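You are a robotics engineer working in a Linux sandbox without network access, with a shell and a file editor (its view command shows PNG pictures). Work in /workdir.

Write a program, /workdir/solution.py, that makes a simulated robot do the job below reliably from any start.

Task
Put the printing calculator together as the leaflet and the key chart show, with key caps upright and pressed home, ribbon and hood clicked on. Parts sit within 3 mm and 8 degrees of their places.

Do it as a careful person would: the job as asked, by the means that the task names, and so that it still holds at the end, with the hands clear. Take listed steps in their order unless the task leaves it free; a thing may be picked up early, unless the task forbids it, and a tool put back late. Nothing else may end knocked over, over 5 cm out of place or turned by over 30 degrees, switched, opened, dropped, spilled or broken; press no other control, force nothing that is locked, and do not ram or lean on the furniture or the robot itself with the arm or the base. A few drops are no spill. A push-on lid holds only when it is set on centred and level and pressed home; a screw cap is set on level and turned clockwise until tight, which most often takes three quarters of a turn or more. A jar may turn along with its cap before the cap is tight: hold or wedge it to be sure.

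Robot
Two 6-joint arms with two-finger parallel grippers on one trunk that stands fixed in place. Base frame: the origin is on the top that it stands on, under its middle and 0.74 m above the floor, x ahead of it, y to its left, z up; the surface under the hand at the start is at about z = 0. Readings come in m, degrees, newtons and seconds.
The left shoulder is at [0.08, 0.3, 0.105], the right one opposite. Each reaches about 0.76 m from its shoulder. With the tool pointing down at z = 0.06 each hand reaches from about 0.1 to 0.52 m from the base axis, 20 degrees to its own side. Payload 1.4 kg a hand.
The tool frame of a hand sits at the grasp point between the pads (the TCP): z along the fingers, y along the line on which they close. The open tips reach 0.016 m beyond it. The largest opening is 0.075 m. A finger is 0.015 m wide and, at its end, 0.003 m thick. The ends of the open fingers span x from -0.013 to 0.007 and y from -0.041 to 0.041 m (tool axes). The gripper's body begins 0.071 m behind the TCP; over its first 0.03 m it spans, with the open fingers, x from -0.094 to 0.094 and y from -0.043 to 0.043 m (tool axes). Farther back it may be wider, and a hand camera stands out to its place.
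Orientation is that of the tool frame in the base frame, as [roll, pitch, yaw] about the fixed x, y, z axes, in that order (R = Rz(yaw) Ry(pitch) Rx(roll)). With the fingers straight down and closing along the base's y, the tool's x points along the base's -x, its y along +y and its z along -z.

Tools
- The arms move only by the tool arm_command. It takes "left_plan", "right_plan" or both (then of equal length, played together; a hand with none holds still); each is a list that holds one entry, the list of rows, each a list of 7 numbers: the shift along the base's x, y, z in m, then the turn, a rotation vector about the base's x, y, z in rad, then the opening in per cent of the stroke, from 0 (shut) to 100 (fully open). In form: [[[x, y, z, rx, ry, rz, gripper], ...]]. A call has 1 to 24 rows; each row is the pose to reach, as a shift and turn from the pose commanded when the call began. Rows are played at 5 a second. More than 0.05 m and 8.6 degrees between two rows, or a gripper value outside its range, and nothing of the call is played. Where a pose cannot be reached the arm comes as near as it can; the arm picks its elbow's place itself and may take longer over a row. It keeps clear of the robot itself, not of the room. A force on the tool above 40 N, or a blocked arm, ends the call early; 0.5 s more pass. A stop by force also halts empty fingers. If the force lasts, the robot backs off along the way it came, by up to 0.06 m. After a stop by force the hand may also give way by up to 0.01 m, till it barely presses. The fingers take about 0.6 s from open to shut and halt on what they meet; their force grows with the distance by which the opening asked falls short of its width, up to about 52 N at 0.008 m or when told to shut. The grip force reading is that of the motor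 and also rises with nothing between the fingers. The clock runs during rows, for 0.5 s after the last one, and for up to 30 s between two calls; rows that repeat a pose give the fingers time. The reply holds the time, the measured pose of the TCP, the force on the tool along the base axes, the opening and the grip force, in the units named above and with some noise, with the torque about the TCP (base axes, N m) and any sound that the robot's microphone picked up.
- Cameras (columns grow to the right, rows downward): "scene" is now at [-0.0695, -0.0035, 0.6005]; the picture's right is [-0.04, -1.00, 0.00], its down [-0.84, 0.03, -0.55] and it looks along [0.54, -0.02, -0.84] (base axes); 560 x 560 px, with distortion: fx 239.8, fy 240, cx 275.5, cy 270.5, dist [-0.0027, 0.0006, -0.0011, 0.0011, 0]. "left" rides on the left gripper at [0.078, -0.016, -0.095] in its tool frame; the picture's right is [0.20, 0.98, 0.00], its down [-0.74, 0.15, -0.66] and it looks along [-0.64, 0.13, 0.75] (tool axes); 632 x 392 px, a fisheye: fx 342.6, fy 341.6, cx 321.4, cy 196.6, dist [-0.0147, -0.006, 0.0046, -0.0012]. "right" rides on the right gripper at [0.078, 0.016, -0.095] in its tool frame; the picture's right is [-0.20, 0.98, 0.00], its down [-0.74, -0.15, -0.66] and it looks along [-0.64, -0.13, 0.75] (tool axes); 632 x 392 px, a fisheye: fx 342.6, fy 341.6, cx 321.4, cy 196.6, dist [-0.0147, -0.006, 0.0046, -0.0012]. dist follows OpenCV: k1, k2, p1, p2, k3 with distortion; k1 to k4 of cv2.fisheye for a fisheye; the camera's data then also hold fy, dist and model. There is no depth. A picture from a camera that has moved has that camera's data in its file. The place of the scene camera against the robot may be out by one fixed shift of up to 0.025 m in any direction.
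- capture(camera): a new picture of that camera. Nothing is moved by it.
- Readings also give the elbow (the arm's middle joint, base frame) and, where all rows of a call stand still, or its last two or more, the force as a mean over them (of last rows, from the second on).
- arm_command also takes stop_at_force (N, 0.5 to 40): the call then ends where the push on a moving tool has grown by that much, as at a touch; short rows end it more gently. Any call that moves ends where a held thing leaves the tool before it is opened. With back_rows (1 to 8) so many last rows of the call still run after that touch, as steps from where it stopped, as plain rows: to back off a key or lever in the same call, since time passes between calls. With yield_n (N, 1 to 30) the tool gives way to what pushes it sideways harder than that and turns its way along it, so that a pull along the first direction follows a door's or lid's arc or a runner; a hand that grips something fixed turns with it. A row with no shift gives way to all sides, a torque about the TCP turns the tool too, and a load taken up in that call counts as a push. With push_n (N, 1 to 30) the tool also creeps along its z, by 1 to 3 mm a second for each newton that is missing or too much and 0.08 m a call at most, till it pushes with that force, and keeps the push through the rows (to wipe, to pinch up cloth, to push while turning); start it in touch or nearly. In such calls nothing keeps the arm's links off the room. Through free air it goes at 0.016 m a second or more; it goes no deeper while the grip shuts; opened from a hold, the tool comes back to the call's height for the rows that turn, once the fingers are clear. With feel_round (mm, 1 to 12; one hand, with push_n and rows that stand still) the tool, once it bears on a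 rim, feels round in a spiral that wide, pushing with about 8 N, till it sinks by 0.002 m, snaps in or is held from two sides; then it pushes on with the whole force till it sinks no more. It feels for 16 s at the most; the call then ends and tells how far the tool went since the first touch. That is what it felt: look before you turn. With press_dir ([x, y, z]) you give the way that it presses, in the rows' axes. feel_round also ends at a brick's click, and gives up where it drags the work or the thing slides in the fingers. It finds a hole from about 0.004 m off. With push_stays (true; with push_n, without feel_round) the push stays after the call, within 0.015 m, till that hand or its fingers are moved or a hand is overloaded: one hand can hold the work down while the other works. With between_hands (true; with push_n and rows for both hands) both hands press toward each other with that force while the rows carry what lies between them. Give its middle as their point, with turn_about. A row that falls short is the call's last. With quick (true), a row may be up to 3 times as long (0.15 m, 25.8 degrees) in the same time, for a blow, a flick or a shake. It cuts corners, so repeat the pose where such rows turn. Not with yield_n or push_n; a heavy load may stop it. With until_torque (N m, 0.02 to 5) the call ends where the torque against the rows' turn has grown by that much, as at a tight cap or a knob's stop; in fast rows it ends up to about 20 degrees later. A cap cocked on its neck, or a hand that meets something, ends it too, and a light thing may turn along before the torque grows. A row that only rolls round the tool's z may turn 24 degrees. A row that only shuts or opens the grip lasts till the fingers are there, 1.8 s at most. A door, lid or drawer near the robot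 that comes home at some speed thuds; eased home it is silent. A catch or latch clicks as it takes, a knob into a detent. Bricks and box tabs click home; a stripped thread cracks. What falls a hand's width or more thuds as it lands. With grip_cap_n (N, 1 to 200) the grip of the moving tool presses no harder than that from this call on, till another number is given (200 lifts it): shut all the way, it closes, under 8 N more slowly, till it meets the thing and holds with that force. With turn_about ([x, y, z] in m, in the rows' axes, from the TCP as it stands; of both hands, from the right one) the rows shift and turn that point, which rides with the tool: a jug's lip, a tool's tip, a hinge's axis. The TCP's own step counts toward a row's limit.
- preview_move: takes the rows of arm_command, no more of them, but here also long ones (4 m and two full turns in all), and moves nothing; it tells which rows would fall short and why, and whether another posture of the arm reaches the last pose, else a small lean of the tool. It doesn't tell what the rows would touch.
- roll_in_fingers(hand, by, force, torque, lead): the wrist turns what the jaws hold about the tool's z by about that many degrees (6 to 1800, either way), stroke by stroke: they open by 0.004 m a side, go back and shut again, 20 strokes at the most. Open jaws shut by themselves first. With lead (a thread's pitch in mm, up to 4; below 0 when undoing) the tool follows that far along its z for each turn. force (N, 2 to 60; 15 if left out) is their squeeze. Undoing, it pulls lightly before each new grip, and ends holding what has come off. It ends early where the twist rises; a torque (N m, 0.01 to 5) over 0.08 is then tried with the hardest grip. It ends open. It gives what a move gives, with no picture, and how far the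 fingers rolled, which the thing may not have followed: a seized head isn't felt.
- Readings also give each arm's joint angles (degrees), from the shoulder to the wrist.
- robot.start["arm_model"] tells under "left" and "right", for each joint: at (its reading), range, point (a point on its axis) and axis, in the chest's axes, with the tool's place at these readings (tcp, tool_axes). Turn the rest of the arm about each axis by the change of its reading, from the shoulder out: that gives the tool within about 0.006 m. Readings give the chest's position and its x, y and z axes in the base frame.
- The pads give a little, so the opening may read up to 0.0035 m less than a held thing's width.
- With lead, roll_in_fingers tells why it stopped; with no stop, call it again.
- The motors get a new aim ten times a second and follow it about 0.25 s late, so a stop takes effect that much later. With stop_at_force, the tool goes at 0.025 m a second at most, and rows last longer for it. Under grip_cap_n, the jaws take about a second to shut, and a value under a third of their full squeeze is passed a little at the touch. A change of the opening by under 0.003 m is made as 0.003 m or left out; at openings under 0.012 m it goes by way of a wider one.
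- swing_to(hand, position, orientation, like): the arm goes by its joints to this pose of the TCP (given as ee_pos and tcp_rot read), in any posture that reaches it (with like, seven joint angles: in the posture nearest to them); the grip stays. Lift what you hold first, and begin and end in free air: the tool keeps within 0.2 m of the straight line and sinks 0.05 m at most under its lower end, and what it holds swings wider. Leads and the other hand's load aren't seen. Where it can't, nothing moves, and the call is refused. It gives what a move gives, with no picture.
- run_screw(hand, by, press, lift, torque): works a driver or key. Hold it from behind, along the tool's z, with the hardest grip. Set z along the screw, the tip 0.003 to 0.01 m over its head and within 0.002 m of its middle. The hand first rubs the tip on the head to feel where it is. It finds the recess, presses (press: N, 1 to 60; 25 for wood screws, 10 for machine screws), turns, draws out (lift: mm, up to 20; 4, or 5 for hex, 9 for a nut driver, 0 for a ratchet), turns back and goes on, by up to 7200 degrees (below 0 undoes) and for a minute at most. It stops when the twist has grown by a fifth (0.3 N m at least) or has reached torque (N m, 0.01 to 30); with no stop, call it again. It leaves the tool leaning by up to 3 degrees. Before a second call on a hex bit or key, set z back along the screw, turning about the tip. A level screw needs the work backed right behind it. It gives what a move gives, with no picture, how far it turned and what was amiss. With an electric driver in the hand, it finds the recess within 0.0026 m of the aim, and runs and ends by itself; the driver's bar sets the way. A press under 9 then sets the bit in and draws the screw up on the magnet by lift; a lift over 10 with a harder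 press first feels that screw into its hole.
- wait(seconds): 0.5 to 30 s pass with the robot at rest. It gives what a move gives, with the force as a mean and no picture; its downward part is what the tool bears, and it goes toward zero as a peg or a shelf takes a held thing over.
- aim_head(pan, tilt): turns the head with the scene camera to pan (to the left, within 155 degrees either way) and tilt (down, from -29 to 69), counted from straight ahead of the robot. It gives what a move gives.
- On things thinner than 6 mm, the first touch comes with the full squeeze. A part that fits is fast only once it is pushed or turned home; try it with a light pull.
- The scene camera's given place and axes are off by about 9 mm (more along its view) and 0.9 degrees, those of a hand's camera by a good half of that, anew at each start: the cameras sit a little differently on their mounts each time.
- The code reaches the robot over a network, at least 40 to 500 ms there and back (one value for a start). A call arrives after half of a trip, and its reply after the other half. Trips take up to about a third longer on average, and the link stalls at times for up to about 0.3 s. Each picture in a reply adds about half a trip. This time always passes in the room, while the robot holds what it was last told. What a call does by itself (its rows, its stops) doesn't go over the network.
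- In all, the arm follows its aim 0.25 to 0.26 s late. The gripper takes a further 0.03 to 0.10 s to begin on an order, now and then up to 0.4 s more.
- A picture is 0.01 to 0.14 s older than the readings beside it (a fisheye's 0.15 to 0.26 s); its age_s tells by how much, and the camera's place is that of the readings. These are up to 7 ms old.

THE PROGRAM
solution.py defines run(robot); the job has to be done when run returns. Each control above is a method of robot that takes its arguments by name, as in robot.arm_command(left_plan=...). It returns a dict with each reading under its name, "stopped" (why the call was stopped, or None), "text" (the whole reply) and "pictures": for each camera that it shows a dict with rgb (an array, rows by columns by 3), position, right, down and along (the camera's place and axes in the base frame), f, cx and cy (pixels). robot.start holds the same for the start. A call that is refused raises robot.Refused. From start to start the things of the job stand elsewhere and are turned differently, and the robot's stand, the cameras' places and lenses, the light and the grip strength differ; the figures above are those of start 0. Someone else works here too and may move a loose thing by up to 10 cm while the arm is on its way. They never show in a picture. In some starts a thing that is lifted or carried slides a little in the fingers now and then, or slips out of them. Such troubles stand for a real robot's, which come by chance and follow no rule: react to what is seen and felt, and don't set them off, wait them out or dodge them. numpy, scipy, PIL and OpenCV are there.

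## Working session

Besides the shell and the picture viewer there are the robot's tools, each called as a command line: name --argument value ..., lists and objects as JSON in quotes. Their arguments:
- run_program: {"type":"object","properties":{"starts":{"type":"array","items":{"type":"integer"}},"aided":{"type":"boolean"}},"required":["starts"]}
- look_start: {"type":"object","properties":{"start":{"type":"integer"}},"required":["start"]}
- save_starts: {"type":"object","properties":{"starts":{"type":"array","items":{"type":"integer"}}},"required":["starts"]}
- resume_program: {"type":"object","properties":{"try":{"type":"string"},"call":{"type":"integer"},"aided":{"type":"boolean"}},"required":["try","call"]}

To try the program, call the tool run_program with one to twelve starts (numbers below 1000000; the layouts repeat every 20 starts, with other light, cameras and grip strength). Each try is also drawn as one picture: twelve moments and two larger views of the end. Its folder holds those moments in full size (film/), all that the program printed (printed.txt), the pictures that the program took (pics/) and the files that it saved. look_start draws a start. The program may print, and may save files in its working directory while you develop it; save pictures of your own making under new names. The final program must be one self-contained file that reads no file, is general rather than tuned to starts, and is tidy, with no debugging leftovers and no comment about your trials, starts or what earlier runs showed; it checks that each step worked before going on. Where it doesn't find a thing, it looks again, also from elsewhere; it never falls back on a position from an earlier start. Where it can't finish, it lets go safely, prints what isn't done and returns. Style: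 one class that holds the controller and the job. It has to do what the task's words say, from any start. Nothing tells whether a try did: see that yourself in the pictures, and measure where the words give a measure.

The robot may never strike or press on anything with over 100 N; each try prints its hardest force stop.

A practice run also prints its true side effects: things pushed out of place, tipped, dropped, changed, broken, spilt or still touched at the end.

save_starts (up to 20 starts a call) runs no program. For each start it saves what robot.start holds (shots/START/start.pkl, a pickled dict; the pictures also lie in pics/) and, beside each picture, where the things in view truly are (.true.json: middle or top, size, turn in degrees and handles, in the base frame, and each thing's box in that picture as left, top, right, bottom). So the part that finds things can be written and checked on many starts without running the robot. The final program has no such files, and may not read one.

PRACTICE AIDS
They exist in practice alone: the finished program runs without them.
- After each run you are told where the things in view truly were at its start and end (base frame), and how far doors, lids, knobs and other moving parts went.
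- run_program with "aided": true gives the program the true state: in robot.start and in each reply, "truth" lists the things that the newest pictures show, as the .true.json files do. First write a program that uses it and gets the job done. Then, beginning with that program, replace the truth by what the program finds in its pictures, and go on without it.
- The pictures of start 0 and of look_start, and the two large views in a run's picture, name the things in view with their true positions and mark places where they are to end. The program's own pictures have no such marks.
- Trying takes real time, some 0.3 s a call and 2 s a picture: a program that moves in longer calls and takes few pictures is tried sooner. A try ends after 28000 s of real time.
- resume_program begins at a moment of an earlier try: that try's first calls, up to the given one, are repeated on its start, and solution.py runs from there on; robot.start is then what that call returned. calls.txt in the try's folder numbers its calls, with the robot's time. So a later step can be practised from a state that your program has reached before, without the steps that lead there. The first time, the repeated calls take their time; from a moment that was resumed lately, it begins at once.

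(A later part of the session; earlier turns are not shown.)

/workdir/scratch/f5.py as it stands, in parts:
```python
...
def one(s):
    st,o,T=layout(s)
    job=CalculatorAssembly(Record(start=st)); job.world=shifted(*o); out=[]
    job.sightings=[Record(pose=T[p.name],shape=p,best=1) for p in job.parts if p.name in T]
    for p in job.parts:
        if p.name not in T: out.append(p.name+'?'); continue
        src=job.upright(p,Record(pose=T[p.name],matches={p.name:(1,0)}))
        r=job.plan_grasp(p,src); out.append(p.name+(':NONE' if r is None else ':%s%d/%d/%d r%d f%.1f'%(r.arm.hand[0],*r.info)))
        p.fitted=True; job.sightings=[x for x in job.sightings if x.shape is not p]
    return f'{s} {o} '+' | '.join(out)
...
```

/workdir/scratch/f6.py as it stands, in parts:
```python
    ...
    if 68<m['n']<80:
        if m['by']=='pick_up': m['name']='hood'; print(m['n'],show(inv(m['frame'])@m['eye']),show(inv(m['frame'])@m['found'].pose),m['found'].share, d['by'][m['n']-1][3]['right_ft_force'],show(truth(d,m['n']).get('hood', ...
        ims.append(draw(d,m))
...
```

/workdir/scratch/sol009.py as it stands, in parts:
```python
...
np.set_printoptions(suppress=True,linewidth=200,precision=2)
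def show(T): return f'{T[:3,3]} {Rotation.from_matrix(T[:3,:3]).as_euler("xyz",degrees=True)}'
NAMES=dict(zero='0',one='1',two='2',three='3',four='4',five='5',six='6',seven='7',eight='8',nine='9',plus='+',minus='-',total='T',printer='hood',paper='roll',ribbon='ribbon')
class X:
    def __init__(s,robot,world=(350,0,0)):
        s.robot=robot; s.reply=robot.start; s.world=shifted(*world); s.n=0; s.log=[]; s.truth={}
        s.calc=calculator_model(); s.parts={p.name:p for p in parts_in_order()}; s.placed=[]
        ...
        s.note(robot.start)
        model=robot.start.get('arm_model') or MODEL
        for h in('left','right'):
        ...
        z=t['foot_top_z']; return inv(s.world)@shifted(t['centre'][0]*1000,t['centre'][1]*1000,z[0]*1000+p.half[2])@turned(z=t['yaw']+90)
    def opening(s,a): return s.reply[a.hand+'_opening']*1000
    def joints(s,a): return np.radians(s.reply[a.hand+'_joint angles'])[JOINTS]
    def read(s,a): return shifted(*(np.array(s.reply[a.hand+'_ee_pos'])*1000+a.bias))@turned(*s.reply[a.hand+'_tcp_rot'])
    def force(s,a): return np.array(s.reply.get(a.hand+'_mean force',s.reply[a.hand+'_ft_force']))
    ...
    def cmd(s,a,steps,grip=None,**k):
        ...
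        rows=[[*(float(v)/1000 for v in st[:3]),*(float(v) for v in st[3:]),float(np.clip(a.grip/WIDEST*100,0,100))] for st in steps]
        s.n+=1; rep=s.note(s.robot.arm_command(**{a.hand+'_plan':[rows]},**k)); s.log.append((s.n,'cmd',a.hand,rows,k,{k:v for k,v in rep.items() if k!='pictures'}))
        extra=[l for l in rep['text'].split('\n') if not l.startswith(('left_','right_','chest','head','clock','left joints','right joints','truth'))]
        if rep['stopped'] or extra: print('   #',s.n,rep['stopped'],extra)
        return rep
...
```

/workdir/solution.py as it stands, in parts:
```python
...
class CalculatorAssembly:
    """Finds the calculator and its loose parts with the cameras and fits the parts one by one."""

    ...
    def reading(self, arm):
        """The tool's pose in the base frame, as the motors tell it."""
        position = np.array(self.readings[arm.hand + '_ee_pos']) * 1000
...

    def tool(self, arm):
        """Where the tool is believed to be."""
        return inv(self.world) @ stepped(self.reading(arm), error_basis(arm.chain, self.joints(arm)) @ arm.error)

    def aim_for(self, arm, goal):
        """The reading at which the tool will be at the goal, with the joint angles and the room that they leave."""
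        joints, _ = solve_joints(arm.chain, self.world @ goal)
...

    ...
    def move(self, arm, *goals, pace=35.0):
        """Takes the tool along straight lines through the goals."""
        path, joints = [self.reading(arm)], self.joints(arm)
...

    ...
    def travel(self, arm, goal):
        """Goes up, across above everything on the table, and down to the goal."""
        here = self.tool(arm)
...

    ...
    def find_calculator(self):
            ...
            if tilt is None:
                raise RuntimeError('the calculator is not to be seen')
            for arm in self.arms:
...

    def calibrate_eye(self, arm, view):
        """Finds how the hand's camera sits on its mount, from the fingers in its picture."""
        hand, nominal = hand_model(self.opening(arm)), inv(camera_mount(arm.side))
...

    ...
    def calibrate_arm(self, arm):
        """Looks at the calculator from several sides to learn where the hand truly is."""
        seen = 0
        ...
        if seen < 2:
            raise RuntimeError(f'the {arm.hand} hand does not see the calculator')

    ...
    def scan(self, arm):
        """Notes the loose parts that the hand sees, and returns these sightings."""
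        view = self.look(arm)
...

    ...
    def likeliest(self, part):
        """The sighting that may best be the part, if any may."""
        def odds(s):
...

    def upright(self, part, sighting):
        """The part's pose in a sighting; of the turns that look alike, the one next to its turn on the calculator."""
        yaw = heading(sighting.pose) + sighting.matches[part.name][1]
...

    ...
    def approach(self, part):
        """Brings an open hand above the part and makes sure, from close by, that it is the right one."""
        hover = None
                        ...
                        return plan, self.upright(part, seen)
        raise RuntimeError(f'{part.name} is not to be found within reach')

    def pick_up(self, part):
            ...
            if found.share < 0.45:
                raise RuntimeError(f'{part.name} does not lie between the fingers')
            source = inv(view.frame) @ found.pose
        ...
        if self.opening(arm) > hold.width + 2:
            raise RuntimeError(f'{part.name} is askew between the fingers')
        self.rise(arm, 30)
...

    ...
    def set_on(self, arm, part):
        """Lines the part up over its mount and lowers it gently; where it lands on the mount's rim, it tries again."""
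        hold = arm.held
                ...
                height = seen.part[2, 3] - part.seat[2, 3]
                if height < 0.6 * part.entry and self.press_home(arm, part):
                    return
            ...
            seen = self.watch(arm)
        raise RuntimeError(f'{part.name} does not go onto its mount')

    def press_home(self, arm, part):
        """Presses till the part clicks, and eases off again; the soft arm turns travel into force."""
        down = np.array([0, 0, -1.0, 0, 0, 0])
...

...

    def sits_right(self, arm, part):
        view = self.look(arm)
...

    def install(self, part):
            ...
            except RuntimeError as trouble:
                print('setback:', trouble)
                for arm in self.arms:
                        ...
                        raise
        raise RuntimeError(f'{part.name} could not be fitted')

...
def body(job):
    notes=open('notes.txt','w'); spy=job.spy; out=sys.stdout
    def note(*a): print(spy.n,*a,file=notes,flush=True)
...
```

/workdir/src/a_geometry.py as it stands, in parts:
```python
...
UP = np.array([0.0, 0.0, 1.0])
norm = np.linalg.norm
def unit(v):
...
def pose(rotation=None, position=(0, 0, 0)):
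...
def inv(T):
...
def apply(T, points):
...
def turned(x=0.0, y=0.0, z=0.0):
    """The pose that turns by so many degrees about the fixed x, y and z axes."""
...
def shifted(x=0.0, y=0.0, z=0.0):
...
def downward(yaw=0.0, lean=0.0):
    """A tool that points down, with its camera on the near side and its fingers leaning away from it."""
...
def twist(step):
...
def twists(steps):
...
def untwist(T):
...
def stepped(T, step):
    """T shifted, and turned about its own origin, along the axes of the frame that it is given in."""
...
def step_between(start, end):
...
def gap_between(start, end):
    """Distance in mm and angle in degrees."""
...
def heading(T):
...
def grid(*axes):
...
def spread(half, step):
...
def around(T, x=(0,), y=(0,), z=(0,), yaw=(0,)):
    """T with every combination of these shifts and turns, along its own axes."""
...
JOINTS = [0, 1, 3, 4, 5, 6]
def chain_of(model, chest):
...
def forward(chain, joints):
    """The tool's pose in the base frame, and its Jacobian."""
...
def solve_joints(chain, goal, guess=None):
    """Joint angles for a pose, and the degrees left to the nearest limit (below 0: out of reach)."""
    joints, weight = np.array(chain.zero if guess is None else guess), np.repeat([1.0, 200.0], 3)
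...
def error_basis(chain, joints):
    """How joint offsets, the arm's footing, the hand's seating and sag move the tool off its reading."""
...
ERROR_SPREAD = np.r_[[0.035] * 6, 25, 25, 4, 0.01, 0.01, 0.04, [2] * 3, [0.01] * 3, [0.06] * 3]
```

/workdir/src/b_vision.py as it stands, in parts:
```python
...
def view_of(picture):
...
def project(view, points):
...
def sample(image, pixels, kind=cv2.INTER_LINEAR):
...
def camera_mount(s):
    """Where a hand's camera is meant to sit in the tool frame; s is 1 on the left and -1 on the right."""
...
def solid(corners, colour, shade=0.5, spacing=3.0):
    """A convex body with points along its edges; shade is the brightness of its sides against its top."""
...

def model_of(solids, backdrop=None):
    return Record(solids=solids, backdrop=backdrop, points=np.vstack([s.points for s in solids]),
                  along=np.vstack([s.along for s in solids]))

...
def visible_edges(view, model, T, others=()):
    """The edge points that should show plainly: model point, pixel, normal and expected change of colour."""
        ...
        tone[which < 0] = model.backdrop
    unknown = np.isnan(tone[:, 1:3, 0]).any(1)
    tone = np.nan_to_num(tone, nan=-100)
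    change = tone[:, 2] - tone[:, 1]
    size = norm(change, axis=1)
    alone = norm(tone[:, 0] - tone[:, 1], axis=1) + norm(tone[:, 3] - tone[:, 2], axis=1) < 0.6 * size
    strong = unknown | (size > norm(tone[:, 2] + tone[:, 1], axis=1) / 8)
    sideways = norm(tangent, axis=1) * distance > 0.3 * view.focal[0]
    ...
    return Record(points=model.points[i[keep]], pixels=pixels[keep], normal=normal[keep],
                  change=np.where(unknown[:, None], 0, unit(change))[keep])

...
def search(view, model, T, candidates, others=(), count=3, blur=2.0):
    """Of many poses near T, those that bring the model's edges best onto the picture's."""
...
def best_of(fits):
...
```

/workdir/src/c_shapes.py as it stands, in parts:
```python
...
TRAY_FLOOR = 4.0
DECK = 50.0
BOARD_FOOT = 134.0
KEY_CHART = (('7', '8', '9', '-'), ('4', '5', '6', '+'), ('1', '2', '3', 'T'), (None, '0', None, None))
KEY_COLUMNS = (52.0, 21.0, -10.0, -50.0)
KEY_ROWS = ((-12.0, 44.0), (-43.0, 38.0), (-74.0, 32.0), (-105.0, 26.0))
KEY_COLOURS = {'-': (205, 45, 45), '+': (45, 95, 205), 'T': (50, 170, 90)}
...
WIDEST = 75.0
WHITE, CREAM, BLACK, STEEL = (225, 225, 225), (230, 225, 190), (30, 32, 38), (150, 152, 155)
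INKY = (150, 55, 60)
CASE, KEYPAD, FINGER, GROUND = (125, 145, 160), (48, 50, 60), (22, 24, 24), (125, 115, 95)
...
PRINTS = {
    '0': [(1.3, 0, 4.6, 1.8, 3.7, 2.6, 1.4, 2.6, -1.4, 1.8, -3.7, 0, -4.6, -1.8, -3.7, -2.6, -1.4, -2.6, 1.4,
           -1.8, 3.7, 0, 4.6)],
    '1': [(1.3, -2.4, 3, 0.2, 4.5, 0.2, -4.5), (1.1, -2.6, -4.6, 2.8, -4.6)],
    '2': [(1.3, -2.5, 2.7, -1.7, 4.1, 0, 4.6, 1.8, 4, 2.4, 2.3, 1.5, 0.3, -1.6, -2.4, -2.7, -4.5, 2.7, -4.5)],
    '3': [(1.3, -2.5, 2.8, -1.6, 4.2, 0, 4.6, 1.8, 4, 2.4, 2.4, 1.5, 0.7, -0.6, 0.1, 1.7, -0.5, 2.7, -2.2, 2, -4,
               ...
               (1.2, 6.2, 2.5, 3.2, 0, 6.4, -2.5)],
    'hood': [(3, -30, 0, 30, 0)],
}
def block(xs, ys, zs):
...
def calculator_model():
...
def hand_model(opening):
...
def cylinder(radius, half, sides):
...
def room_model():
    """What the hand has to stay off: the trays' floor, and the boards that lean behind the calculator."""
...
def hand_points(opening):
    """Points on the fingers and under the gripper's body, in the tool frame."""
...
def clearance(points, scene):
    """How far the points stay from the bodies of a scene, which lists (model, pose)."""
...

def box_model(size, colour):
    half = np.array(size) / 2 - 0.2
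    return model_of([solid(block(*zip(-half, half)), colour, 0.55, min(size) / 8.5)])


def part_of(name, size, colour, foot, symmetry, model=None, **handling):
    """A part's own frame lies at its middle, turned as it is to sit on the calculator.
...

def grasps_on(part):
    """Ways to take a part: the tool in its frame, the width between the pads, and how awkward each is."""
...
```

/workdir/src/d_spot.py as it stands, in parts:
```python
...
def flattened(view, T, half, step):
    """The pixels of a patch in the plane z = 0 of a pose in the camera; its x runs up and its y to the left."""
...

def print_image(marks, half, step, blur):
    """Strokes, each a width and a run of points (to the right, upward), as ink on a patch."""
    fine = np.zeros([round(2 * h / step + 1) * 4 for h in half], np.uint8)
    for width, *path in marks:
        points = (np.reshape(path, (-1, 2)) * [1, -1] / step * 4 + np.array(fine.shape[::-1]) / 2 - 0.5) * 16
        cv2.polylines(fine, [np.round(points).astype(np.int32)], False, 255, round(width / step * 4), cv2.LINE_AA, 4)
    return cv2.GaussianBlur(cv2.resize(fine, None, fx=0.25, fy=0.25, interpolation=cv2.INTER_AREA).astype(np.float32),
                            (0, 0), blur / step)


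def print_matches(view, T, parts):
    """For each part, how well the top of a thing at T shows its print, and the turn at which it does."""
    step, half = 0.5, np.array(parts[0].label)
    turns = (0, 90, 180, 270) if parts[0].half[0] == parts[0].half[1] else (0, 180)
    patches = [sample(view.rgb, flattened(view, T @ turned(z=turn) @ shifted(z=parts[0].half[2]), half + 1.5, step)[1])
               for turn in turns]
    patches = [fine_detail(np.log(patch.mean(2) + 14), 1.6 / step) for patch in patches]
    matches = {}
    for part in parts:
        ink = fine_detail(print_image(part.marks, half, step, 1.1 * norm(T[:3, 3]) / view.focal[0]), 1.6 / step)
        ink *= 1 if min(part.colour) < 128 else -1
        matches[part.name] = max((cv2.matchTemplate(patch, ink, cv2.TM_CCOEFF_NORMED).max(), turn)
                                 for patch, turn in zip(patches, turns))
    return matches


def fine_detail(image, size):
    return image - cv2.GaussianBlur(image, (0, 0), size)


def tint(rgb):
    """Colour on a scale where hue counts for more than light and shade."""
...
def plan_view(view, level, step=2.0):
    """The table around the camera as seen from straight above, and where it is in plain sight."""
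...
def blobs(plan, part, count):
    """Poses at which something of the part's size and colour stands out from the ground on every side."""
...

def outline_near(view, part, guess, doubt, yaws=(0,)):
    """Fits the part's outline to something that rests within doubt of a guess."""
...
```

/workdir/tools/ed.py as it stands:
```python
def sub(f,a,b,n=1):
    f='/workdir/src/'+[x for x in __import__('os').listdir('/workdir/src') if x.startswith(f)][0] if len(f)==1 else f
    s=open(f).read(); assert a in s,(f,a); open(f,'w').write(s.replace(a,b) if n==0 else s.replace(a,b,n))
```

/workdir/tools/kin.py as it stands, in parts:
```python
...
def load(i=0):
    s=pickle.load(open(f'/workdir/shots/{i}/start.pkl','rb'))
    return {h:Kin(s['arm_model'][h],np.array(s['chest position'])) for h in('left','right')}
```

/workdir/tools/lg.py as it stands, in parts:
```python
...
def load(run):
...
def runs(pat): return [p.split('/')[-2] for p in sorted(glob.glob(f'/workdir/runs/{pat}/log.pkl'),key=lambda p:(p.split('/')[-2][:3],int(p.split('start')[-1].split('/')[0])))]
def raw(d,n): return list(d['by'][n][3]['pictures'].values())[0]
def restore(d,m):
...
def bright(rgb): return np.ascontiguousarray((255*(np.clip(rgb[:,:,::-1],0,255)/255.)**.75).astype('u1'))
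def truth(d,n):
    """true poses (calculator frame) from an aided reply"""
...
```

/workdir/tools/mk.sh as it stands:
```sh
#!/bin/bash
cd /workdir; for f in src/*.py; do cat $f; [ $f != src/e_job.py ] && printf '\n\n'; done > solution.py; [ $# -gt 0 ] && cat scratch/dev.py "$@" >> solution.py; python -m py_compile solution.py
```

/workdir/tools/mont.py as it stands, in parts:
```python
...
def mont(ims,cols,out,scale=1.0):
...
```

```bash
cd /workdir && cp -r src scratch/src014 && python - <<'E'
import sys; sys.path.insert(0,'tools')
from ed import sub
# ---- vision: creases of unknown polarity
sub('b',"""def model_of(solids, backdrop=None):
    return Record(solids=solids, backdrop=backdrop, points""","""def model_of(solids, backdrop=None, shadowed=False):
    \"\"\"Bodies that move as one; the top of a shadowed model may look darker than its sides.\"\"\"
    return Record(solids=solids, backdrop=backdrop, shadowed=shadowed, points""")
sub('b',"""points=np.vstack([s.points for s in solids]),
                  along""","""
                  points=np.vstack([s.points for s in solids]), along""")
sub('b',"shadowed=shadowed, \n","shadowed=shadowed,\n")
sub('b',"""    unknown = np.isnan(tone[:, 1:3, 0]).any(1)
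    tone = np.nan_to_num(tone, nan=-100)
    change = tone[:, 2] - tone[:, 1]
    size = norm(change, axis=1)
""","""    unknown = np.isnan(tone[:, 1:3, 0]).any(1)
    tone = np.nan_to_num(tone, nan=-100)
    change = tone[:, 2] - tone[:, 1]
    size = norm(change, axis=1)
    crease = (which[:, 1:3] == 0).all(1) & (norm(unit(tone[:, 1]) - unit(tone[:, 2]), axis=1) < 0.01)
""")
sub('b',"change=np.where(unknown[:, None], 0, unit(change))[keep])","change=(unit(change) * ~(unknown | crease & model.shadowed)[:, None])[keep])")
# ---- shapes
sub('c',"'hood': [(3, -30, 0, 30, 0)]","'hood': [(3.7, -30, 0, 30, 0)]")
sub('c',"""def box_model(size, colour):
    half = np.array(size) / 2 - 0.2
    return model_of([solid(block(*zip(-half, half)), colour, 0.55, min(size) / 8.5)])
""","""def box(size, colour):
    half = np.array(size) / 2 - 0.2
    return solid(block(*zip(-half, half)), colour, 0.55, min(size) / 8.5)


def spool(y):
    return solid([(x, y + z, 7.3) for x, _, z in cylinder(7.2, 1, 16)[::2]] + [(0, y, 7.4)], KEY_COLOURS['-'], 1, 2)
""")
s=open('src/c_shapes.py').read()
a=s.index('def part_of'); b=s.index('def grasps_on')
s=s[:a]+'''def part_of(name, size, colour, foot, symmetry, solids=None, **handling):
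    """A part's own frame lies at its middle, turned as it is to sit on the calculator.

    tips: how far above its underside the fingers end; hover: a height over its seat at which it touches nothing;
    entry: the height at which it stands when it misses its mount; gate: a height at which it has passed between
    guides on its way down; press: the arm's travel that clicks it on; squeeze: the grip in N.
    """
    half = np.array(size) / 2
    return Record(name=name, half=half, colour=colour, kind=(size, colour), symmetry=symmetry, marks=PRINTS.get(name),
                  model=model_of(solids or [box(size, colour)], shadowed=True), fitted=False,
                  seat=shifted(*foot) @ shifted(z=half[2]), **{'gate': None, 'squeeze': 200, **handling})


def parts_in_order():
    ribbon = [box((22, 56, 15), KEYPAD), spool(17), spool(-17)]
    roll = [solid(cylinder(24, 28, 36), WHITE, 0.8, 4), solid(cylinder(4, 40, 12), BLACK, 0.8, 2)]
    parts = [part_of('ribbon', (22, 56, 15), INKY, (35, 0, DECK), 360, ribbon,
                     label=(5, 8), tips=6, hover=17, entry=6.3, press=34),
             part_of('hood', (52, 120, 24), CREAM, (39, 0, DECK), 180,
                     label=(8, 42), tips=10, hover=23, entry=7.5, press=34),
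             part_of('roll', (48, 56, 48), WHITE, (107, 0, DECK + 3.8), 180, roll,
                     tips=17, hover=41, entry=10, gate=26, press=0, squeeze=30)]
    for (x, z), keys in zip(KEY_ROWS, KEY_CHART):
        parts += [part_of(key, (17, 50 if key == '0' else 17, 13), KEY_COLOURS.get(key, WHITE), (x, y, z + 7),
                          {'+': 90, '-': 180, '0': 180}.get(key, 360),
                          label=(6.5, 6), tips=3, hover=13, entry=6, press=20)
                  for y, key in zip(KEY_COLUMNS, keys) if key]
    return parts


'''+s[b:]
open('src/c_shapes.py','w').write(s)
# ---- spotting
s=open('src/d_spot.py').read()
a=s.index('def print_image'); b=s.index('def tint')
s=s[:a]+'''def print_image(marks, half, step, blur):
    """Strokes, each a width and a run of points (to the right, upward), as ink on a patch."""
    fine = np.zeros([round(2 * h / step + 1) * 4 for h in half], np.uint8)
    for width, *path in marks:
        points = (np.reshape(path, (-1, 2)) * [1, -1] / step * 4 + np.array(fine.shape[::-1]) / 2 - 0.5) * 16
        cv2.polylines(fine, [np.round(points).astype(np.int32)], False, 255, round(width / step * 4), cv2.LINE_AA, 4)
    ink = cv2.resize(fine, None, fx=0.25, fy=0.25, interpolation=cv2.INTER_AREA).astype(np.float32)
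    return cv2.GaussianBlur(ink, (0, 0), sigmaX=blur[1], sigmaY=blur[0])


def fine_detail(image):
    return image - cv2.GaussianBlur(image, (0, 0), 3.2)


def print_match(view, T, part, margin=(1.5, 1.5), step=0.5):
    """How well the top of a thing at T shows the part's print, and the pose near T that centres the print."""
    pixels = flattened(view, T @ shifted(z=part.half[2]), np.add(part.label, margin), step)[1]
    blur = [1.1 / max(norm(np.diff(pixels, axis=axis), axis=2).mean(), 0.1) for axis in (0, 1)]
    patch = fine_detail(np.log(sample(view.rgb, pixels).mean(2) + 14))
    ink = fine_detail(print_image(part.marks, part.label, step, blur)) * (1 if min(part.colour) < 128 else -1)
    scores = cv2.matchTemplate(patch, ink, cv2.TM_CCOEFF_NORMED)
    return scores.max(), T @ shifted(*(margin - step * np.array(np.unravel_index(scores.argmax(), scores.shape))))


def print_matches(view, T, parts):
    """For each part, how well a thing at T shows its print, and the turn at which it does."""
    return {part.name: max((print_match(view, T @ turned(z=turn), part)[0], turn)
                           for turn in range(0, 360, 90 if part.half[0] == part.half[1] else 180)) for part in parts}


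'''+s[b:]
a=s.index('def outline_near')
s=s[:a]+'''RESTING = (10, 10, 1, 0.003, 0.003, 0.2)


def poses_near(T, doubt):
    return around(T, spread(doubt, doubt / 7), spread(doubt, doubt / 7), yaw=spread(12, 6))


def outline_near(view, part, guess, doubt):
    """Fits the outline of the part's kind to something that rests within doubt of a guess in the camera."""
    starts = [search(view, part.model, T, poses_near(T, doubt), view.hiding, 1, 1.5)[0]
              for T in around(guess, yaw=(-30, 0, 30) if part.half[0] == part.half[1] else (0,))]
    return best_of(fit(view, part.model, T, view.hiding, RESTING, (4, 3)) for T in starts)


def locate(view, part, guess, candidates, slack):
    """The part's pose in the camera: of the outlines that fit near a guess, the one that also shows its print."""
    starts = [guess] + search(view, part.model, guess, candidates, view.hiding, 2, 1.5)
    if part.marks:
        starts.append(print_match(view, guess, part, np.round(0.4 * part.half[:2]) + 4)[1])
    fits = [fit(view, part.model, T, view.hiding, slack, (4, 3), guess) for T in starts]
    for found in fits:
        found.match = print_match(view, found.pose, part)[0] if part.marks else found.share
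    return max(fits, key=lambda found: found.share + 2 * found.match)


def identify(view, kind, guess):
    """The sighting of a thing near the guess, with what it reads as among parts of one kind; or None."""
    found = outline_near(view, kind[0], view.frame @ guess, 8 + 0.3 * kind[0].half.max())
    if found.share < 0.45 or found.count < 25:
        return None
    matches = {kind[0].name: (found.share, 0)}
    if kind[0].marks:
        matches = print_matches(view, found.pose, kind)
        part = max(kind, key=lambda p: matches[p.name])
        T = found.pose @ turned(z=matches[part.name][1])
        found = locate(view, part, T, poses_near(T, 4), RESTING)
        matches = print_matches(view, found.pose, kind)
    best = max(matches.values())[0]
    if found.share < 0.5 or best < 0.55:
        return None
    return Record(pose=inv(view.frame) @ found.pose, shape=kind[0], matches=matches, best=best,
                  trust=best - norm(found.pose[:3, 3]) / 1500)


def sightings_in(view, parts, earlier):
    """Everything in a picture that looks like one of the parts, or lies where one was seen earlier."""
    plan, kinds, sightings = plan_view(view, TRAY_FLOOR + 10), {}, []
    for part in parts:
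        kinds.setdefault(part.kind, []).append(part)
    for key, kind in kinds.items():
        for guess in [s.pose for s in earlier if s.shape.kind == key] + blobs(plan, kind[0], len(kind) + 4):
            sightings.append(identify(view, kind, shifted(z=TRAY_FLOOR + kind[0].half[2] - guess[2, 3]) @ guess))
    return distinct(filter(None, sightings))


def distinct(sightings):
    """Of sightings at one spot, the most trustworthy."""
    kept = []
    for new in sorted(sightings, key=lambda s: -s.trust):
        if all(clearance(new.pose[None, :3, 3], [(old.shape.model, old.pose)]) > 3 for old in kept):
            kept.append(new)
    return kept
'''
open('src/d_spot.py','w').write(s)
E
cat > src/e_job.py <<'E'
# ---------------------------------------------------------------- the job

TRAVEL_HEIGHT = 130.0
OVERVIEWS = [(x, 240) for x in (-100, 30)]
MORE_VIEWS = [(x, y) for y in (160, 360) for x in (-40, -170, 40)]
DOWN = np.array([0.0, 0.0, -1.0, 0.0, 0.0, 0.0])


class Setback(Exception):
    """A step did not work."""


class CalculatorAssembly:
    """Finds the calculator and its loose parts with the cameras and fits the parts one by one."""

    def __init__(self, robot):
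        self.robot, self.readings = robot, robot.start
        self.calculator, self.parts = calculator_model(), parts_in_order()
        self.world, self.room, self.sightings, self.oriented = np.eye(4), None, [], False
        self.arms = [Record(hand=hand, side=side, grip=WIDEST, held=None, parked=False, eye=None,
                            chain=chain_of(robot.start['arm_model'][hand], np.array(robot.start['chest position'])),
                            error=np.zeros(len(ERROR_SPREAD)), doubt=np.diag(ERROR_SPREAD ** 2))
                     for hand, side in (('left', 1), ('right', -1))]

    # ------------------------------------------------------------ readings

    def opening(self, arm):
        return self.readings[arm.hand + '_opening'] * 1000

    def joints(self, arm):
        return np.radians(self.readings[arm.hand + '_joint angles'])[JOINTS]

    def reading(self, arm):
        """The tool's pose in the base frame, as the motors tell it."""
        position = np.array(self.readings[arm.hand + '_ee_pos']) * 1000
        return shifted(*position) @ turned(*self.readings[arm.hand + '_tcp_rot'])

    def tool(self, arm):
        """Where the tool is believed to be."""
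        return inv(self.world) @ stepped(self.reading(arm), error_basis(arm.chain, self.joints(arm)) @ arm.error)

    def aim_for(self, arm, goal):
        """The reading at which the tool will be at the goal, with the joint angles and the room that they leave."""
        joints, _ = solve_joints(arm.chain, self.world @ goal)
        aim = stepped(self.world @ goal, -error_basis(arm.chain, joints) @ arm.error)
        return Record(pose=aim, **dict(zip(('joints', 'room'), solve_joints(arm.chain, aim, joints))))

    # ------------------------------------------------------------ motion

    def command(self, arm, steps, **options):
        """Plays steps from the pose last commanded, and attends to what is heard and felt meanwhile."""
        rows = [[*map(float, step[:3] / 1000), *map(float, step[3:]), arm.grip / WIDEST * 100] for step in steps]
        self.readings = self.robot.arm_command(**{arm.hand + '_plan': [rows]}, **options)
        arm.parked, hold, text = False, arm.held, self.readings['text']
        if hold and self.opening(arm) < hold.width - 5:
            arm.held = None
            raise Setback(f'{hold.part.name} is not between the fingers')
        if hold and 'snap' in text:
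            hold.clicked = text.rfind('snap') > text.rfind('pop')
        if self.readings['stopped'] or 'out of reach' in text:
            raise Setback(self.readings['stopped'] or f'the {arm.hand} hand fell short')

    def set_grip(self, arm, opening, squeeze=200):
        arm.grip = min(opening, WIDEST)
        self.command(arm, [np.zeros(6)] * 4, grip_cap_n=squeeze)

    def move(self, arm, *goals, pace=35.0):
        """Takes the tool along straight lines through the goals."""
        path, joints = [self.reading(arm)], self.joints(arm)
        for aim in [self.aim_for(arm, goal) for goal in goals]:
            stops = [aim.pose]
            if gap_between(path[-1], aim.pose)[1] > 45:
                halfway = forward(arm.chain, (joints + aim.joints) / 2)[0]
                stops.insert(0, pose(halfway[:3, :3], (path[-1][:3, 3] + aim.pose[:3, 3]) / 2))
            for stop in stops:
                distance, angle = gap_between(path[-1], stop)
                count = int(max(distance / pace, angle / 7.5)) + 1
                path += [stepped(path[-1], step_between(path[-1], stop) * (k + 1) / count) for k in range(count)]
            joints = aim.joints
        for first in range(0, len(path) - 1, 23):
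            steps = [step_between(path[first], T) for T in path[first + 1:first + 24]]
            self.command(arm, steps + steps[-1:])

    def within_reach(self, arm, goal):
        """The goal, leaning outward as far as the wrist needs to get there; or None."""
        outward = goal[:3, 3] - apply(inv(self.world), arm.chain.points[0])
        for lean in np.radians(np.arange(0, 45, 4)):
            leaning = stepped(goal, np.r_[0, 0, 0, lean * unit(np.cross(outward, UP))])
            if self.aim_for(arm, leaning).room > 5:
                return leaning
        return None

    def travel(self, arm, goal):
        """Goes up, across above everything on the table, and down to the goal."""
        tops = [shifted(z=max(0, TRAVEL_HEIGHT - T[2, 3])) @ T for T in (self.tool(arm), goal)]
        self.move(arm, *[T for T in (self.within_reach(arm, top) for top in tops) if T is not None], goal)

    def rise(self, arm, height):
        self.move(arm, shifted(z=height) @ self.tool(arm), pace=12)

    def creep(self, arm, step, lift):
        """A small exact step: it ends by way of a lift, where a fading wiggle takes the stiction out of the joints."""
        wiggle = forward(arm.chain, self.joints(arm))[1] @ np.radians([1.2, 0, 0, 0, 1.5, 1.5])
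        top = step - lift * DOWN
        steps = [-0.7 * max(top[2], 0) * DOWN]
        steps += [top + wiggle * share for share in (1, 1, -0.8, -0.8, 0.6, 0.6, -0.4, -0.4, 0.25, 0.25, -0.12)]
        self.command(arm, steps + [step - lift * share * DOWN for share in np.linspace(0.9, 0, 11) ** 1.3] + [step])

    def park(self, arm):
        if not arm.parked:
            self.travel(arm, inv(self.world) @ shifted(260, 420 * arm.side, 150) @ downward(lean=10))
            arm.parked = True

    def make_way_for(self, arm):
        for other in self.arms:
            if other is not arm:
                self.park(other)

    # ------------------------------------------------------------ seeing

    def picture(self, camera):
        return view_of(self.robot.capture(camera=camera)['pictures'][camera])

    def look(self, arm):
        """A picture from the hand, with the calculator's frame and the fingers placed in the camera."""
        view = self.picture(arm.hand)
        view.frame = arm.eye @ inv(self.tool(arm))
        view.hiding = [(hand_model(self.opening(arm)), arm.eye)]
        return view

    def fitted_parts(self, frame):
        return [(part.model, frame @ part.seat) for part in self.parts if part.fitted]

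    def find_calculator(self):
        """Places the calculator's frame roughly, from the scene camera."""
        for arm in self.arms:
            self.park(arm)
        for tilt in (57, 50, 64):
            self.robot.aim_head(pan=0, tilt=tilt)
            view = self.picture('scene')
            ahead = inv(view.read) @ shifted(350)
            starts = [T for yaw in spread(30, 6) for T in search(view, self.calculator, ahead @ turned(z=yaw), around(
                ahead, spread(150, 6), spread(240, 6), yaw=[yaw]), count=2, blur=1.5)]
            found = best_of(fit(view, self.calculator, T, self.fitted_parts(T), (40, 40, 15, 0.004, 0.004, 0.1), (5, 3))
                            for T in starts)
            if found.share > 0.55:
                T = view.read @ found.pose
                self.move_frame(inv(self.world) @ T)
                self.room = np.eye(4) if self.room is None else self.room
                return
        raise Setback('the calculator is not to be seen')

    def move_frame(self, T):
        """Lets the calculator's frame follow the calculator, which is found at T."""
        T = shifted(*T[:2, 3]) @ turned(z=heading(T))
        self.world, self.room = self.world @ T, None if self.room is None else inv(T) @ self.room
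        for sighting in self.sightings:
            sighting.pose = inv(T) @ sighting.pose

    def calibrate_eye(self, arm):
        """Finds how the hand's camera sits on its mount, from the fingers in its picture."""
        nominal = inv(camera_mount(arm.side))
        shifts = twists(grid(spread(21, 1.5), spread(21, 1.5), spread(20, 4), [0], [0], [0])) @ nominal
        view, opening = view_of(self.robot.start['pictures'][arm.hand]), self.robot.start[arm.hand + '_opening'] * 1000
        for height in (150, 120, 90, None):
            hand = hand_model(opening)
            found = best_of(fit(view, hand, T, slack=(6, 6, 6, 0.01, 0.01, 0.01), prior=nominal, reaches=(8, 4, 3))
                            for T in search(view, hand, nominal, shifts, blur=3))
            if found.share > 0.6:
                arm.eye = found.pose
                return
            if height:
                self.travel(arm, shifted(-60, 240 * arm.side, height) @ downward(lean=20))
                view, opening = self.picture(arm.hand), self.opening(arm)
        raise Setback(f'the {arm.hand} camera does not show the fingers')

    def register(self, view, doubt=8):
        """Lines the view's frame up with the calculator in the picture, and tells whether that worked."""
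        hiding, wide = view.hiding + self.fitted_parts(view.frame), doubt > 10
        shifts = spread(doubt, 3 if wide else 2)
        guesses = around(view.frame, shifts, shifts, *((spread(12, 6), spread(2, 2)) if wide else ()))
        found = best_of(fit(view, self.calculator, T, hiding, reaches=(8, 5, 3))
                        for T in search(view, self.calculator, view.frame, guesses, hiding, 6 if wide else 2, 2.5))
        if found.share < (0.55 if wide else 0.35) or found.count < 80:
            return False
        view.frame = found.pose
        return True

    def learn(self, arm, view):
        """Learns the arm's errors from a registered view; a jump means that the calculator has moved."""
        tool = inv(view.frame) @ arm.eye
        distance, angle = gap_between(self.tool(arm), tool)
        if self.oriented and (distance > 7 or angle > 2.5):
            self.move_frame(self.tool(arm) @ inv(tool))
        H = error_basis(arm.chain, self.joints(arm))
        surprise = step_between(self.reading(arm), self.world @ tool) - H @ arm.error
        gain = arm.doubt @ H.T @ np.linalg.inv(H @ arm.doubt @ H.T + np.diag(np.repeat([0.8, 0.003], 3) ** 2))
        arm.error, arm.doubt = arm.error + gain @ surprise, arm.doubt - gain @ H @ arm.doubt

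    def calibrate_arm(self, arm):
        """Looks at the calculator from several sides to learn where the hand truly is."""
        seen = 0
        arm.error, arm.doubt = np.zeros(len(ERROR_SPREAD)), np.diag(ERROR_SPREAD ** 2)
        for x, y, yaw in ((-80, 70, 0), (-40, 0, 0), (-50, 40, -80), (-110, 30, -20), (-60, 110, -50), (-100, 0, 0)):
            goal = self.within_reach(arm, shifted(x, y * arm.side, TRAVEL_HEIGHT) @ downward(yaw * arm.side))
            if goal is not None and seen < 3:
                self.travel(arm, goal)
                view = self.look(arm)
                if self.register(view, 10 if seen else 54):
                    self.learn(arm, view)
                    seen += 1
        if seen < 2:
            raise Setback(f'the {arm.hand} hand does not see the calculator')

    def orient(self):
        """Finds the calculator, tunes both arms to it and looks over the trays."""
        self.sightings = []
        self.find_calculator()
        for arm in self.arms:
            self.make_way_for(arm)
            if arm.eye is None:
                self.calibrate_eye(arm)
            self.set_grip(arm, WIDEST)
            self.calibrate_arm(arm)
            for x, y in OVERVIEWS:
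                self.survey(x, y * arm.side)
        self.oriented = True

    # ------------------------------------------------------------ finding the parts

    def scan(self, arm, expected=()):
        """Notes the loose parts that the hand sees, and returns these sightings."""
        view = self.look(arm)
        view.room = view.frame @ self.room
        view.hiding += [(self.calculator, view.frame), *self.fitted_parts(view.frame)]
        fresh = sightings_in(view, [part for part in self.parts if not part.fitted], expected)
        self.sightings = distinct(fresh + self.sightings)
        return fresh

    def survey(self, x, y):
        """Scans the table from above a place, with the fingers shut and out of the way."""
        arm = self.arms[0 if (self.world @ shifted(x, y))[1, 3] > 0 else 1]
        goal = self.within_reach(arm, shifted(x, y, TRAVEL_HEIGHT) @ downward())
        if goal is not None and x < apply(self.room, [BOARD_FOOT, y, 0])[0] - 60:
            self.make_way_for(arm)
            arm.grip = 0
            self.travel(arm, goal)
            self.scan(arm)

    def likeliest(self, part):
        """The sighting that may best be the part, if any may."""
        def odds(s):
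            return s.trust - 4 * (s.best - s.matches[part.name][0])
        return max((s for s in self.sightings if part.name in s.matches and odds(s) > 0.2), key=odds, default=None)

    def upright(self, part, sighting):
        """The part's pose in a sighting; of the turns that look alike, the one next to its turn on the calculator."""
        yaw = heading(sighting.pose) + sighting.matches[part.name][1]
        return shifted(*sighting.pose[:3, 3]) @ turned(z=(yaw + 45) % part.symmetry - 45)

    # ------------------------------------------------------------ picking up

    def plan_grasp(self, part, source):
        """The arm and the grasp that suit best both where the part lies and its seat; or None."""
        scene = [(room_model(), self.room), (self.calculator, np.eye(4)), *self.fitted_parts(np.eye(4))]
        scene += [(s.shape.model, s.pose) for s in self.sightings if s.best > 0.7]
        stations = [source, shifted(z=30 + part.half[2]) @ source, part.seat, shifted(z=part.hover + 12) @ part.seat]
        plans = []
        for grasp, width, awkward, info in grasps_on(part):
            free = min(clearance(apply(T @ grasp, hand_points(min(width + spare, WIDEST))), scene)
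                       for T, spare in ((source, 24), (part.seat, 9)))
            for arm in self.arms:
                room = min(self.aim_for(arm, T @ grasp).room for T in stations)
                merit = min(room, 10) + 3 * min(free, 2.5) - awkward + 2 * (arm.side * source[1, 3] > 0)
                if room > 2 and free > -1:
                    plans.append(Record(part=part, arm=arm, grasp=grasp, width=width, merit=merit, info=(*info,room,free)))
        return max(plans, key=lambda plan: plan.merit, default=None)

    def approach(self, part):
        """Brings an open hand above the part and makes sure, from close by, that it is the right one."""
        places = [(x, side * y) for side in (1, -1) for x, y in OVERVIEWS + MORE_VIEWS]
        for _ in range(6):
            while places and not self.likeliest(part):
                self.survey(*places.pop(0))
            sighting = self.likeliest(part)
            if sighting is None:
                break
            source = self.upright(part, sighting)
            places.sort(key=lambda place: norm(source[:2, 3] - place - [30, 0]))
            self.sightings = [s for s in self.sightings if s is not sighting]
            hold = self.plan_grasp(part, source)
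            if hold is None:
                continue
            self.make_way_for(hold.arm)
            hold.arm.grip = min(hold.width + 24, WIDEST)
            self.travel(hold.arm, shifted(z=30 + part.half[2]) @ source @ hold.grasp)
            for seen in self.scan(hold.arm, [sighting]):
                if part.name in seen.matches and seen.matches[part.name][0] == seen.best > 0.62:
                    hold.source = self.upright(part, seen)
                    distance, angle = gap_between(source, hold.source)
                    if distance < 15 and angle < 12:
                        self.sightings = [s for s in self.sightings if gap_between(s.pose, seen.pose)[0] > 12]
                        return hold
        raise Setback(f'{part.name} is not to be found within reach')

    def pick_up(self, part):
        """Lowers the open fingers round the part, centres them by sight, grips and lifts."""
        hold = self.approach(part)
        arm, source = hold.arm, hold.source
        self.move(arm, shifted(z=2 * part.half[2] + 4) @ source @ hold.grasp, pace=12)
        for tolerance in (1, 1.3, 1.6, 2):
            self.move(arm, source @ hold.grasp, pace=8)
            view = self.look(arm)
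            guess = view.frame @ hold.source
            found = locate(view, part, guess, poses_near(guess, 7), (1.5, 1.5, 1.5, 0.01, 0.01, 0.2))
            if found.share < 0.4 or found.match < 0.4:
                raise Setback(f'{part.name} does not lie between the fingers')
            source = inv(view.frame) @ found.pose
            miss = untwist(inv(self.tool(arm)) @ source @ hold.grasp)
            if (np.abs(miss) < tolerance * np.array([2.2, 4, 1.8, 1, 1, 0.08])).all():
                break
        else:
            raise Setback(f'the fingers do not get round {part.name}')
        hold.source, hold.clicked = source, False
        hold.in_hand = twist(miss * [1, 0, 1, 0, 1, 0]) @ inv(hold.grasp)
        self.set_grip(arm, 0, part.squeeze)
        arm.held = hold
        if abs(self.opening(arm) - hold.width + 1) > 3:
            raise Setback(f'{part.name} is askew between the fingers')
        self.rise(arm, 30)
        return arm

    def put_back(self, arm):
        hold = arm.held
        self.travel(arm, shifted(z=25) @ hold.source @ inv(hold.in_hand))
        self.move(arm, shifted(z=-3) @ hold.source @ inv(hold.in_hand), pace=5)
        self.let_go(arm)
        self.scan(arm, [Record(pose=hold.source, shape=hold.part)])

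    # ------------------------------------------------------------ putting on

    def held_pose(self, arm, view):
        """The held part's pose in the camera. A picture tells its bearing well, but hardly its distance."""
        hold = arm.held
        expected = arm.eye @ hold.in_hand
        sight = unit(expected[:3, 3]) @ expected[:3, :3]
        slack = np.diag(np.repeat([4, 0.03], 3) ** 2)
        slack[:3, :3] -= (4 ** 2 - 0.3 ** 2) * np.outer(sight, sight)
        guesses = arm.eye @ twists(grid(spread(9, 1), [0], [0], [0], np.radians(spread(10, 10)), [0])) @ hold.in_hand
        found = locate(view, hold.part, expected, guesses, slack)
        if found.share + found.match < 0.8:
            raise Setback(f'{hold.part.name} is not to be seen between the fingers')
        return found.pose

    def watch(self, arm):
        """A registered view, with the poses of the tool and of the held part against the calculator."""
        view = self.look(arm)
        held = self.held_pose(arm, view)
        view.hiding.append((arm.held.part.model, held))
        if not (self.register(view) or self.register(view, 30)):
            self.oriented = False
            raise Setback('the calculator is not where it was')
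        view.hiding.pop()
        view.tool, view.part = inv(view.frame) @ arm.eye, inv(view.frame) @ held
        return view

    def feel_depth(self, arm, view):
        """The part stands on its mount's rim: that known height tells how far from the camera it really is."""
        hold = arm.held
        sight = unit((view.part - inv(view.frame))[:3, 3])
        farther = np.clip((hold.part.seat[2, 3] + hold.part.entry - view.part[2, 3]) / sight[2], -4, 4)
        hold.in_hand = inv(view.tool) @ shifted(*farther * sight) @ view.part
        view.part = inv(view.frame) @ self.held_pose(arm, view)

    def set_on(self, arm, part):
        """Lines the part up over its mount and lowers it gently; where it lands on the mount's rim, it tries again."""
        hold = arm.held

        def step_to(height):
            return step_between(view.tool, shifted(z=height) @ part.seat @ inv(view.part) @ view.tool)

        def offset():
            return (view.part - part.seat)[:3, 3]

        self.travel(arm, shifted(z=part.hover + 12) @ part.seat @ inv(hold.in_hand))
        view, level = self.watch(arm), None
        self.learn(arm, view)
        for attempt in range(14):
            miss = norm(offset()[:2])
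            lowering = level is not None or attempt > 0 and miss < 2
            target = (part.gate or -5) if lowering else part.hover
            step = step_to(target) * np.where(DOWN, 1, 1 if miss > 3 else 0.8)
            if level is not None:
                step[2] = target - level
            self.creep(arm, step, self.lift_for(part, target, attempt))
            view, level = self.watch(arm), target if lowering else None
            if lowering and part.gate and offset()[2] < part.gate + 4:
                self.command(arm, [step_to(-5) * share for share in np.linspace(0.1, 1, 12)] + [step_to(-5)])
                view, level = self.watch(arm), -5
            if hold.clicked or lowering and offset()[2] < 0.6 * part.entry:
                if self.press_home(arm, part):
                    return
            elif lowering and not part.gate:
                self.feel_depth(arm, view)
        raise Setback(f'{part.name} does not go onto its mount')

    def lift_for(self, part, target, attempt):
        return part.hover + 10 - target

    def press_home(self, arm, part):
        """Presses till the part clicks, and eases off again; the soft arm turns travel into force."""
        for travel in (part.press, 1.6 * part.press) if part.press else ():
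            self.command(arm, [DOWN * travel * share for share in (0.2, 0.4, 0.6, 0.8, 1, 1, 1, 1, 1, 0.6, 0.3, 0, 0)])
            if arm.held.clicked:
                break
        return arm.held.clicked or not part.press

    def let_go(self, arm):
        self.command(arm, [-4 * DOWN] * 3)
        hold, arm.held = arm.held, None
        self.set_grip(arm, hold.width + 9)
        self.rise(arm, 35)

    def sits_right(self, arm, part):
        view = self.look(arm)
        if self.register(view):
            self.learn(arm, view)
        seat = view.frame @ part.seat
        found = locate(view, part, seat, poses_near(seat, 4), (3, 3, 1, 0.03, 0.03, 0.1))
        distance, angle = gap_between(seat, found.pose)
        return found.share + found.match > 0.9 and distance < 3 and angle < 8

    def install(self, part):
        for _ in range(3):
            try:
                if not self.oriented:
                    self.orient()
                arm = self.pick_up(part)
                self.set_on(arm, part)
                self.let_go(arm)
                part.fitted = self.sits_right(arm, part) or True
                return
            except Setback as setback:
                print('setback:', setback)
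                for arm in self.arms:
                    if arm.held:
                        self.put_back(arm)
        raise Setback(f'{part.name} could not be fitted')

    def assemble(self):
        for part in self.parts:
            self.install(part)
        for arm in self.arms:
            self.park(arm)
E
python - <<'E'
import sys; sys.path.insert(0,'tools')
from ed import sub
sub('d',"(apply(inv(view.frame), points)[..., 0] < BOARD_FOOT)","(apply(inv(view.room), points)[..., 0] < BOARD_FOOT)")
E
cat > scratch/dev.py <<'E'


# ================= development only
import pickle, time, traceback
np.set_printoptions(suppress=True,linewidth=220,precision=2)
K=np.repeat([1,57.3],3)
def show(T): return f'{T[:3,3]} {Rotation.from_matrix(T[:3,:3]).as_euler("xyz",degrees=True)}'
NAMES=dict(zero='0',one='1',two='2',three='3',four='4',five='5',six='6',seven='7',eight='8',nine='9',plus='+',minus='-',total='T',printer='hood',paper='roll',ribbon='ribbon')
class Spy:
    def __init__(s,robot):
        s.robot=robot; s.start=robot.start; s.Refused=robot.Refused; s.log=[]; s.n=0; s.views=[]; s.note=print
    def __getattr__(s,name):
        f=getattr(s.robot,name)
        def call(**k):
            s.n+=1; r=f(**k); s.log.append((s.n,name,k,r))
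            extra=[l for l in r['text'].split('\n') if not l.startswith(('left_','right_','chest','head','clock','left joints','right joints','truth'))] if name=='arm_command' else []
            if r['stopped'] or extra: s.note('   #',name,str(r['stopped'])[:150],str(extra)[:300])
            return r
        return call
_locate,_sightings_in,_fit=locate,sightings_in,fit
def locate(view,part,guess,*a):
    r=_locate(view,part,guess,*a); view.located=r; view.name=part.name; view.guess=guess; return r
def sightings_in(view,*a):
    r=_sightings_in(view,*a); view.fresh=[Record(**{**vars(s),'shape':s.shape.name}) for s in r]; return r
def fit(view,model,*a,**k):
    r=_fit(view,model,*a,**k)
    if len(model.solids)>20 and r.share>=getattr(view,'found',r).share: view.found=r
    return r
def spied(robot,body):
    spy=Spy(robot); job=CalculatorAssembly(spy); look=job.look; t0=time.process_time()
    def seen(arm):
        v=look(arm); v.n=spy.n; v.hand=arm.hand; v.eye=arm.eye; v.opening=job.opening(arm); v.kin=v.frame; v.held=arm.held and arm.held.part.name; v.fitted=[p.name for p in job.parts if p.fitted]; v.by=traceback.extract_stack()[-2].name; v.world=job.world
        spy.views.append(v)
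        if len(spy.views)>3: spy.views[-4]=slim(spy.views[-4])
        return v
    slim=lambda v:v if isinstance(v,dict) else {k:x for k,x in vars(v).items() if k not in('rgb','light','hiding')}
    job.look=seen; job.spy=spy
    try: body(job)
    finally:
        print('calls',spy.n,'pictures',len(spy.views),'cpu',round(time.process_time()-t0),'clock',job.readings['clock'])
        pickle.dump(dict(start=spy.start,log=spy.log,views=[slim(v) for v in spy.views],world=job.world),open('log.pkl','wb'))
E
cat > scratch/e7.py <<'E'
def body(job):
    notes=open('notes.txt','w'); spy=job.spy
    def note(*a): print(spy.n,*a,file=notes,flush=True)
    spy.note=note
    def wrap(name,after):
        f=getattr(job,name)
        def g(*a,**k):
            try: r=f(*a,**k)
            except Setback as e: note('!!',name,e); raise
            after(r,*a); return r
        setattr(job,name,g)
    V=lambda:spy.views[-1]
    Q=lambda:'q %.2f %.2f'%(V().located.share,V().located.match)
    R=lambda:'reg %.2f %d'%(V().found.share,V().found.count)
    wrap('plan_grasp',lambda r,p,s:note('== plan',p.name,r and (r.arm.hand,np.array(r.info)),show(s)))
    wrap('scan',lambda r,*a:note('scan',' '.join('%s:%.2f'%(max(s.matches,key=s.matches.get),s.best) for s in r)))
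    wrap('pick_up',lambda a,p:note('picked',Q(),untwist(a.held.in_hand@a.held.grasp)[[0,2,4]]*[1,1,57],round(job.opening(a),1)))
    wrap('watch',lambda r,a:note('  off',step_between(a.held.part.seat,r.part)*K,'slid',step_between(a.held.in_hand,inv(r.tool)@r.part)[[0,1,2,4]]*[1,1,1,57],Q(),R(),'F',job.readings[a.hand+'_ft_force']))
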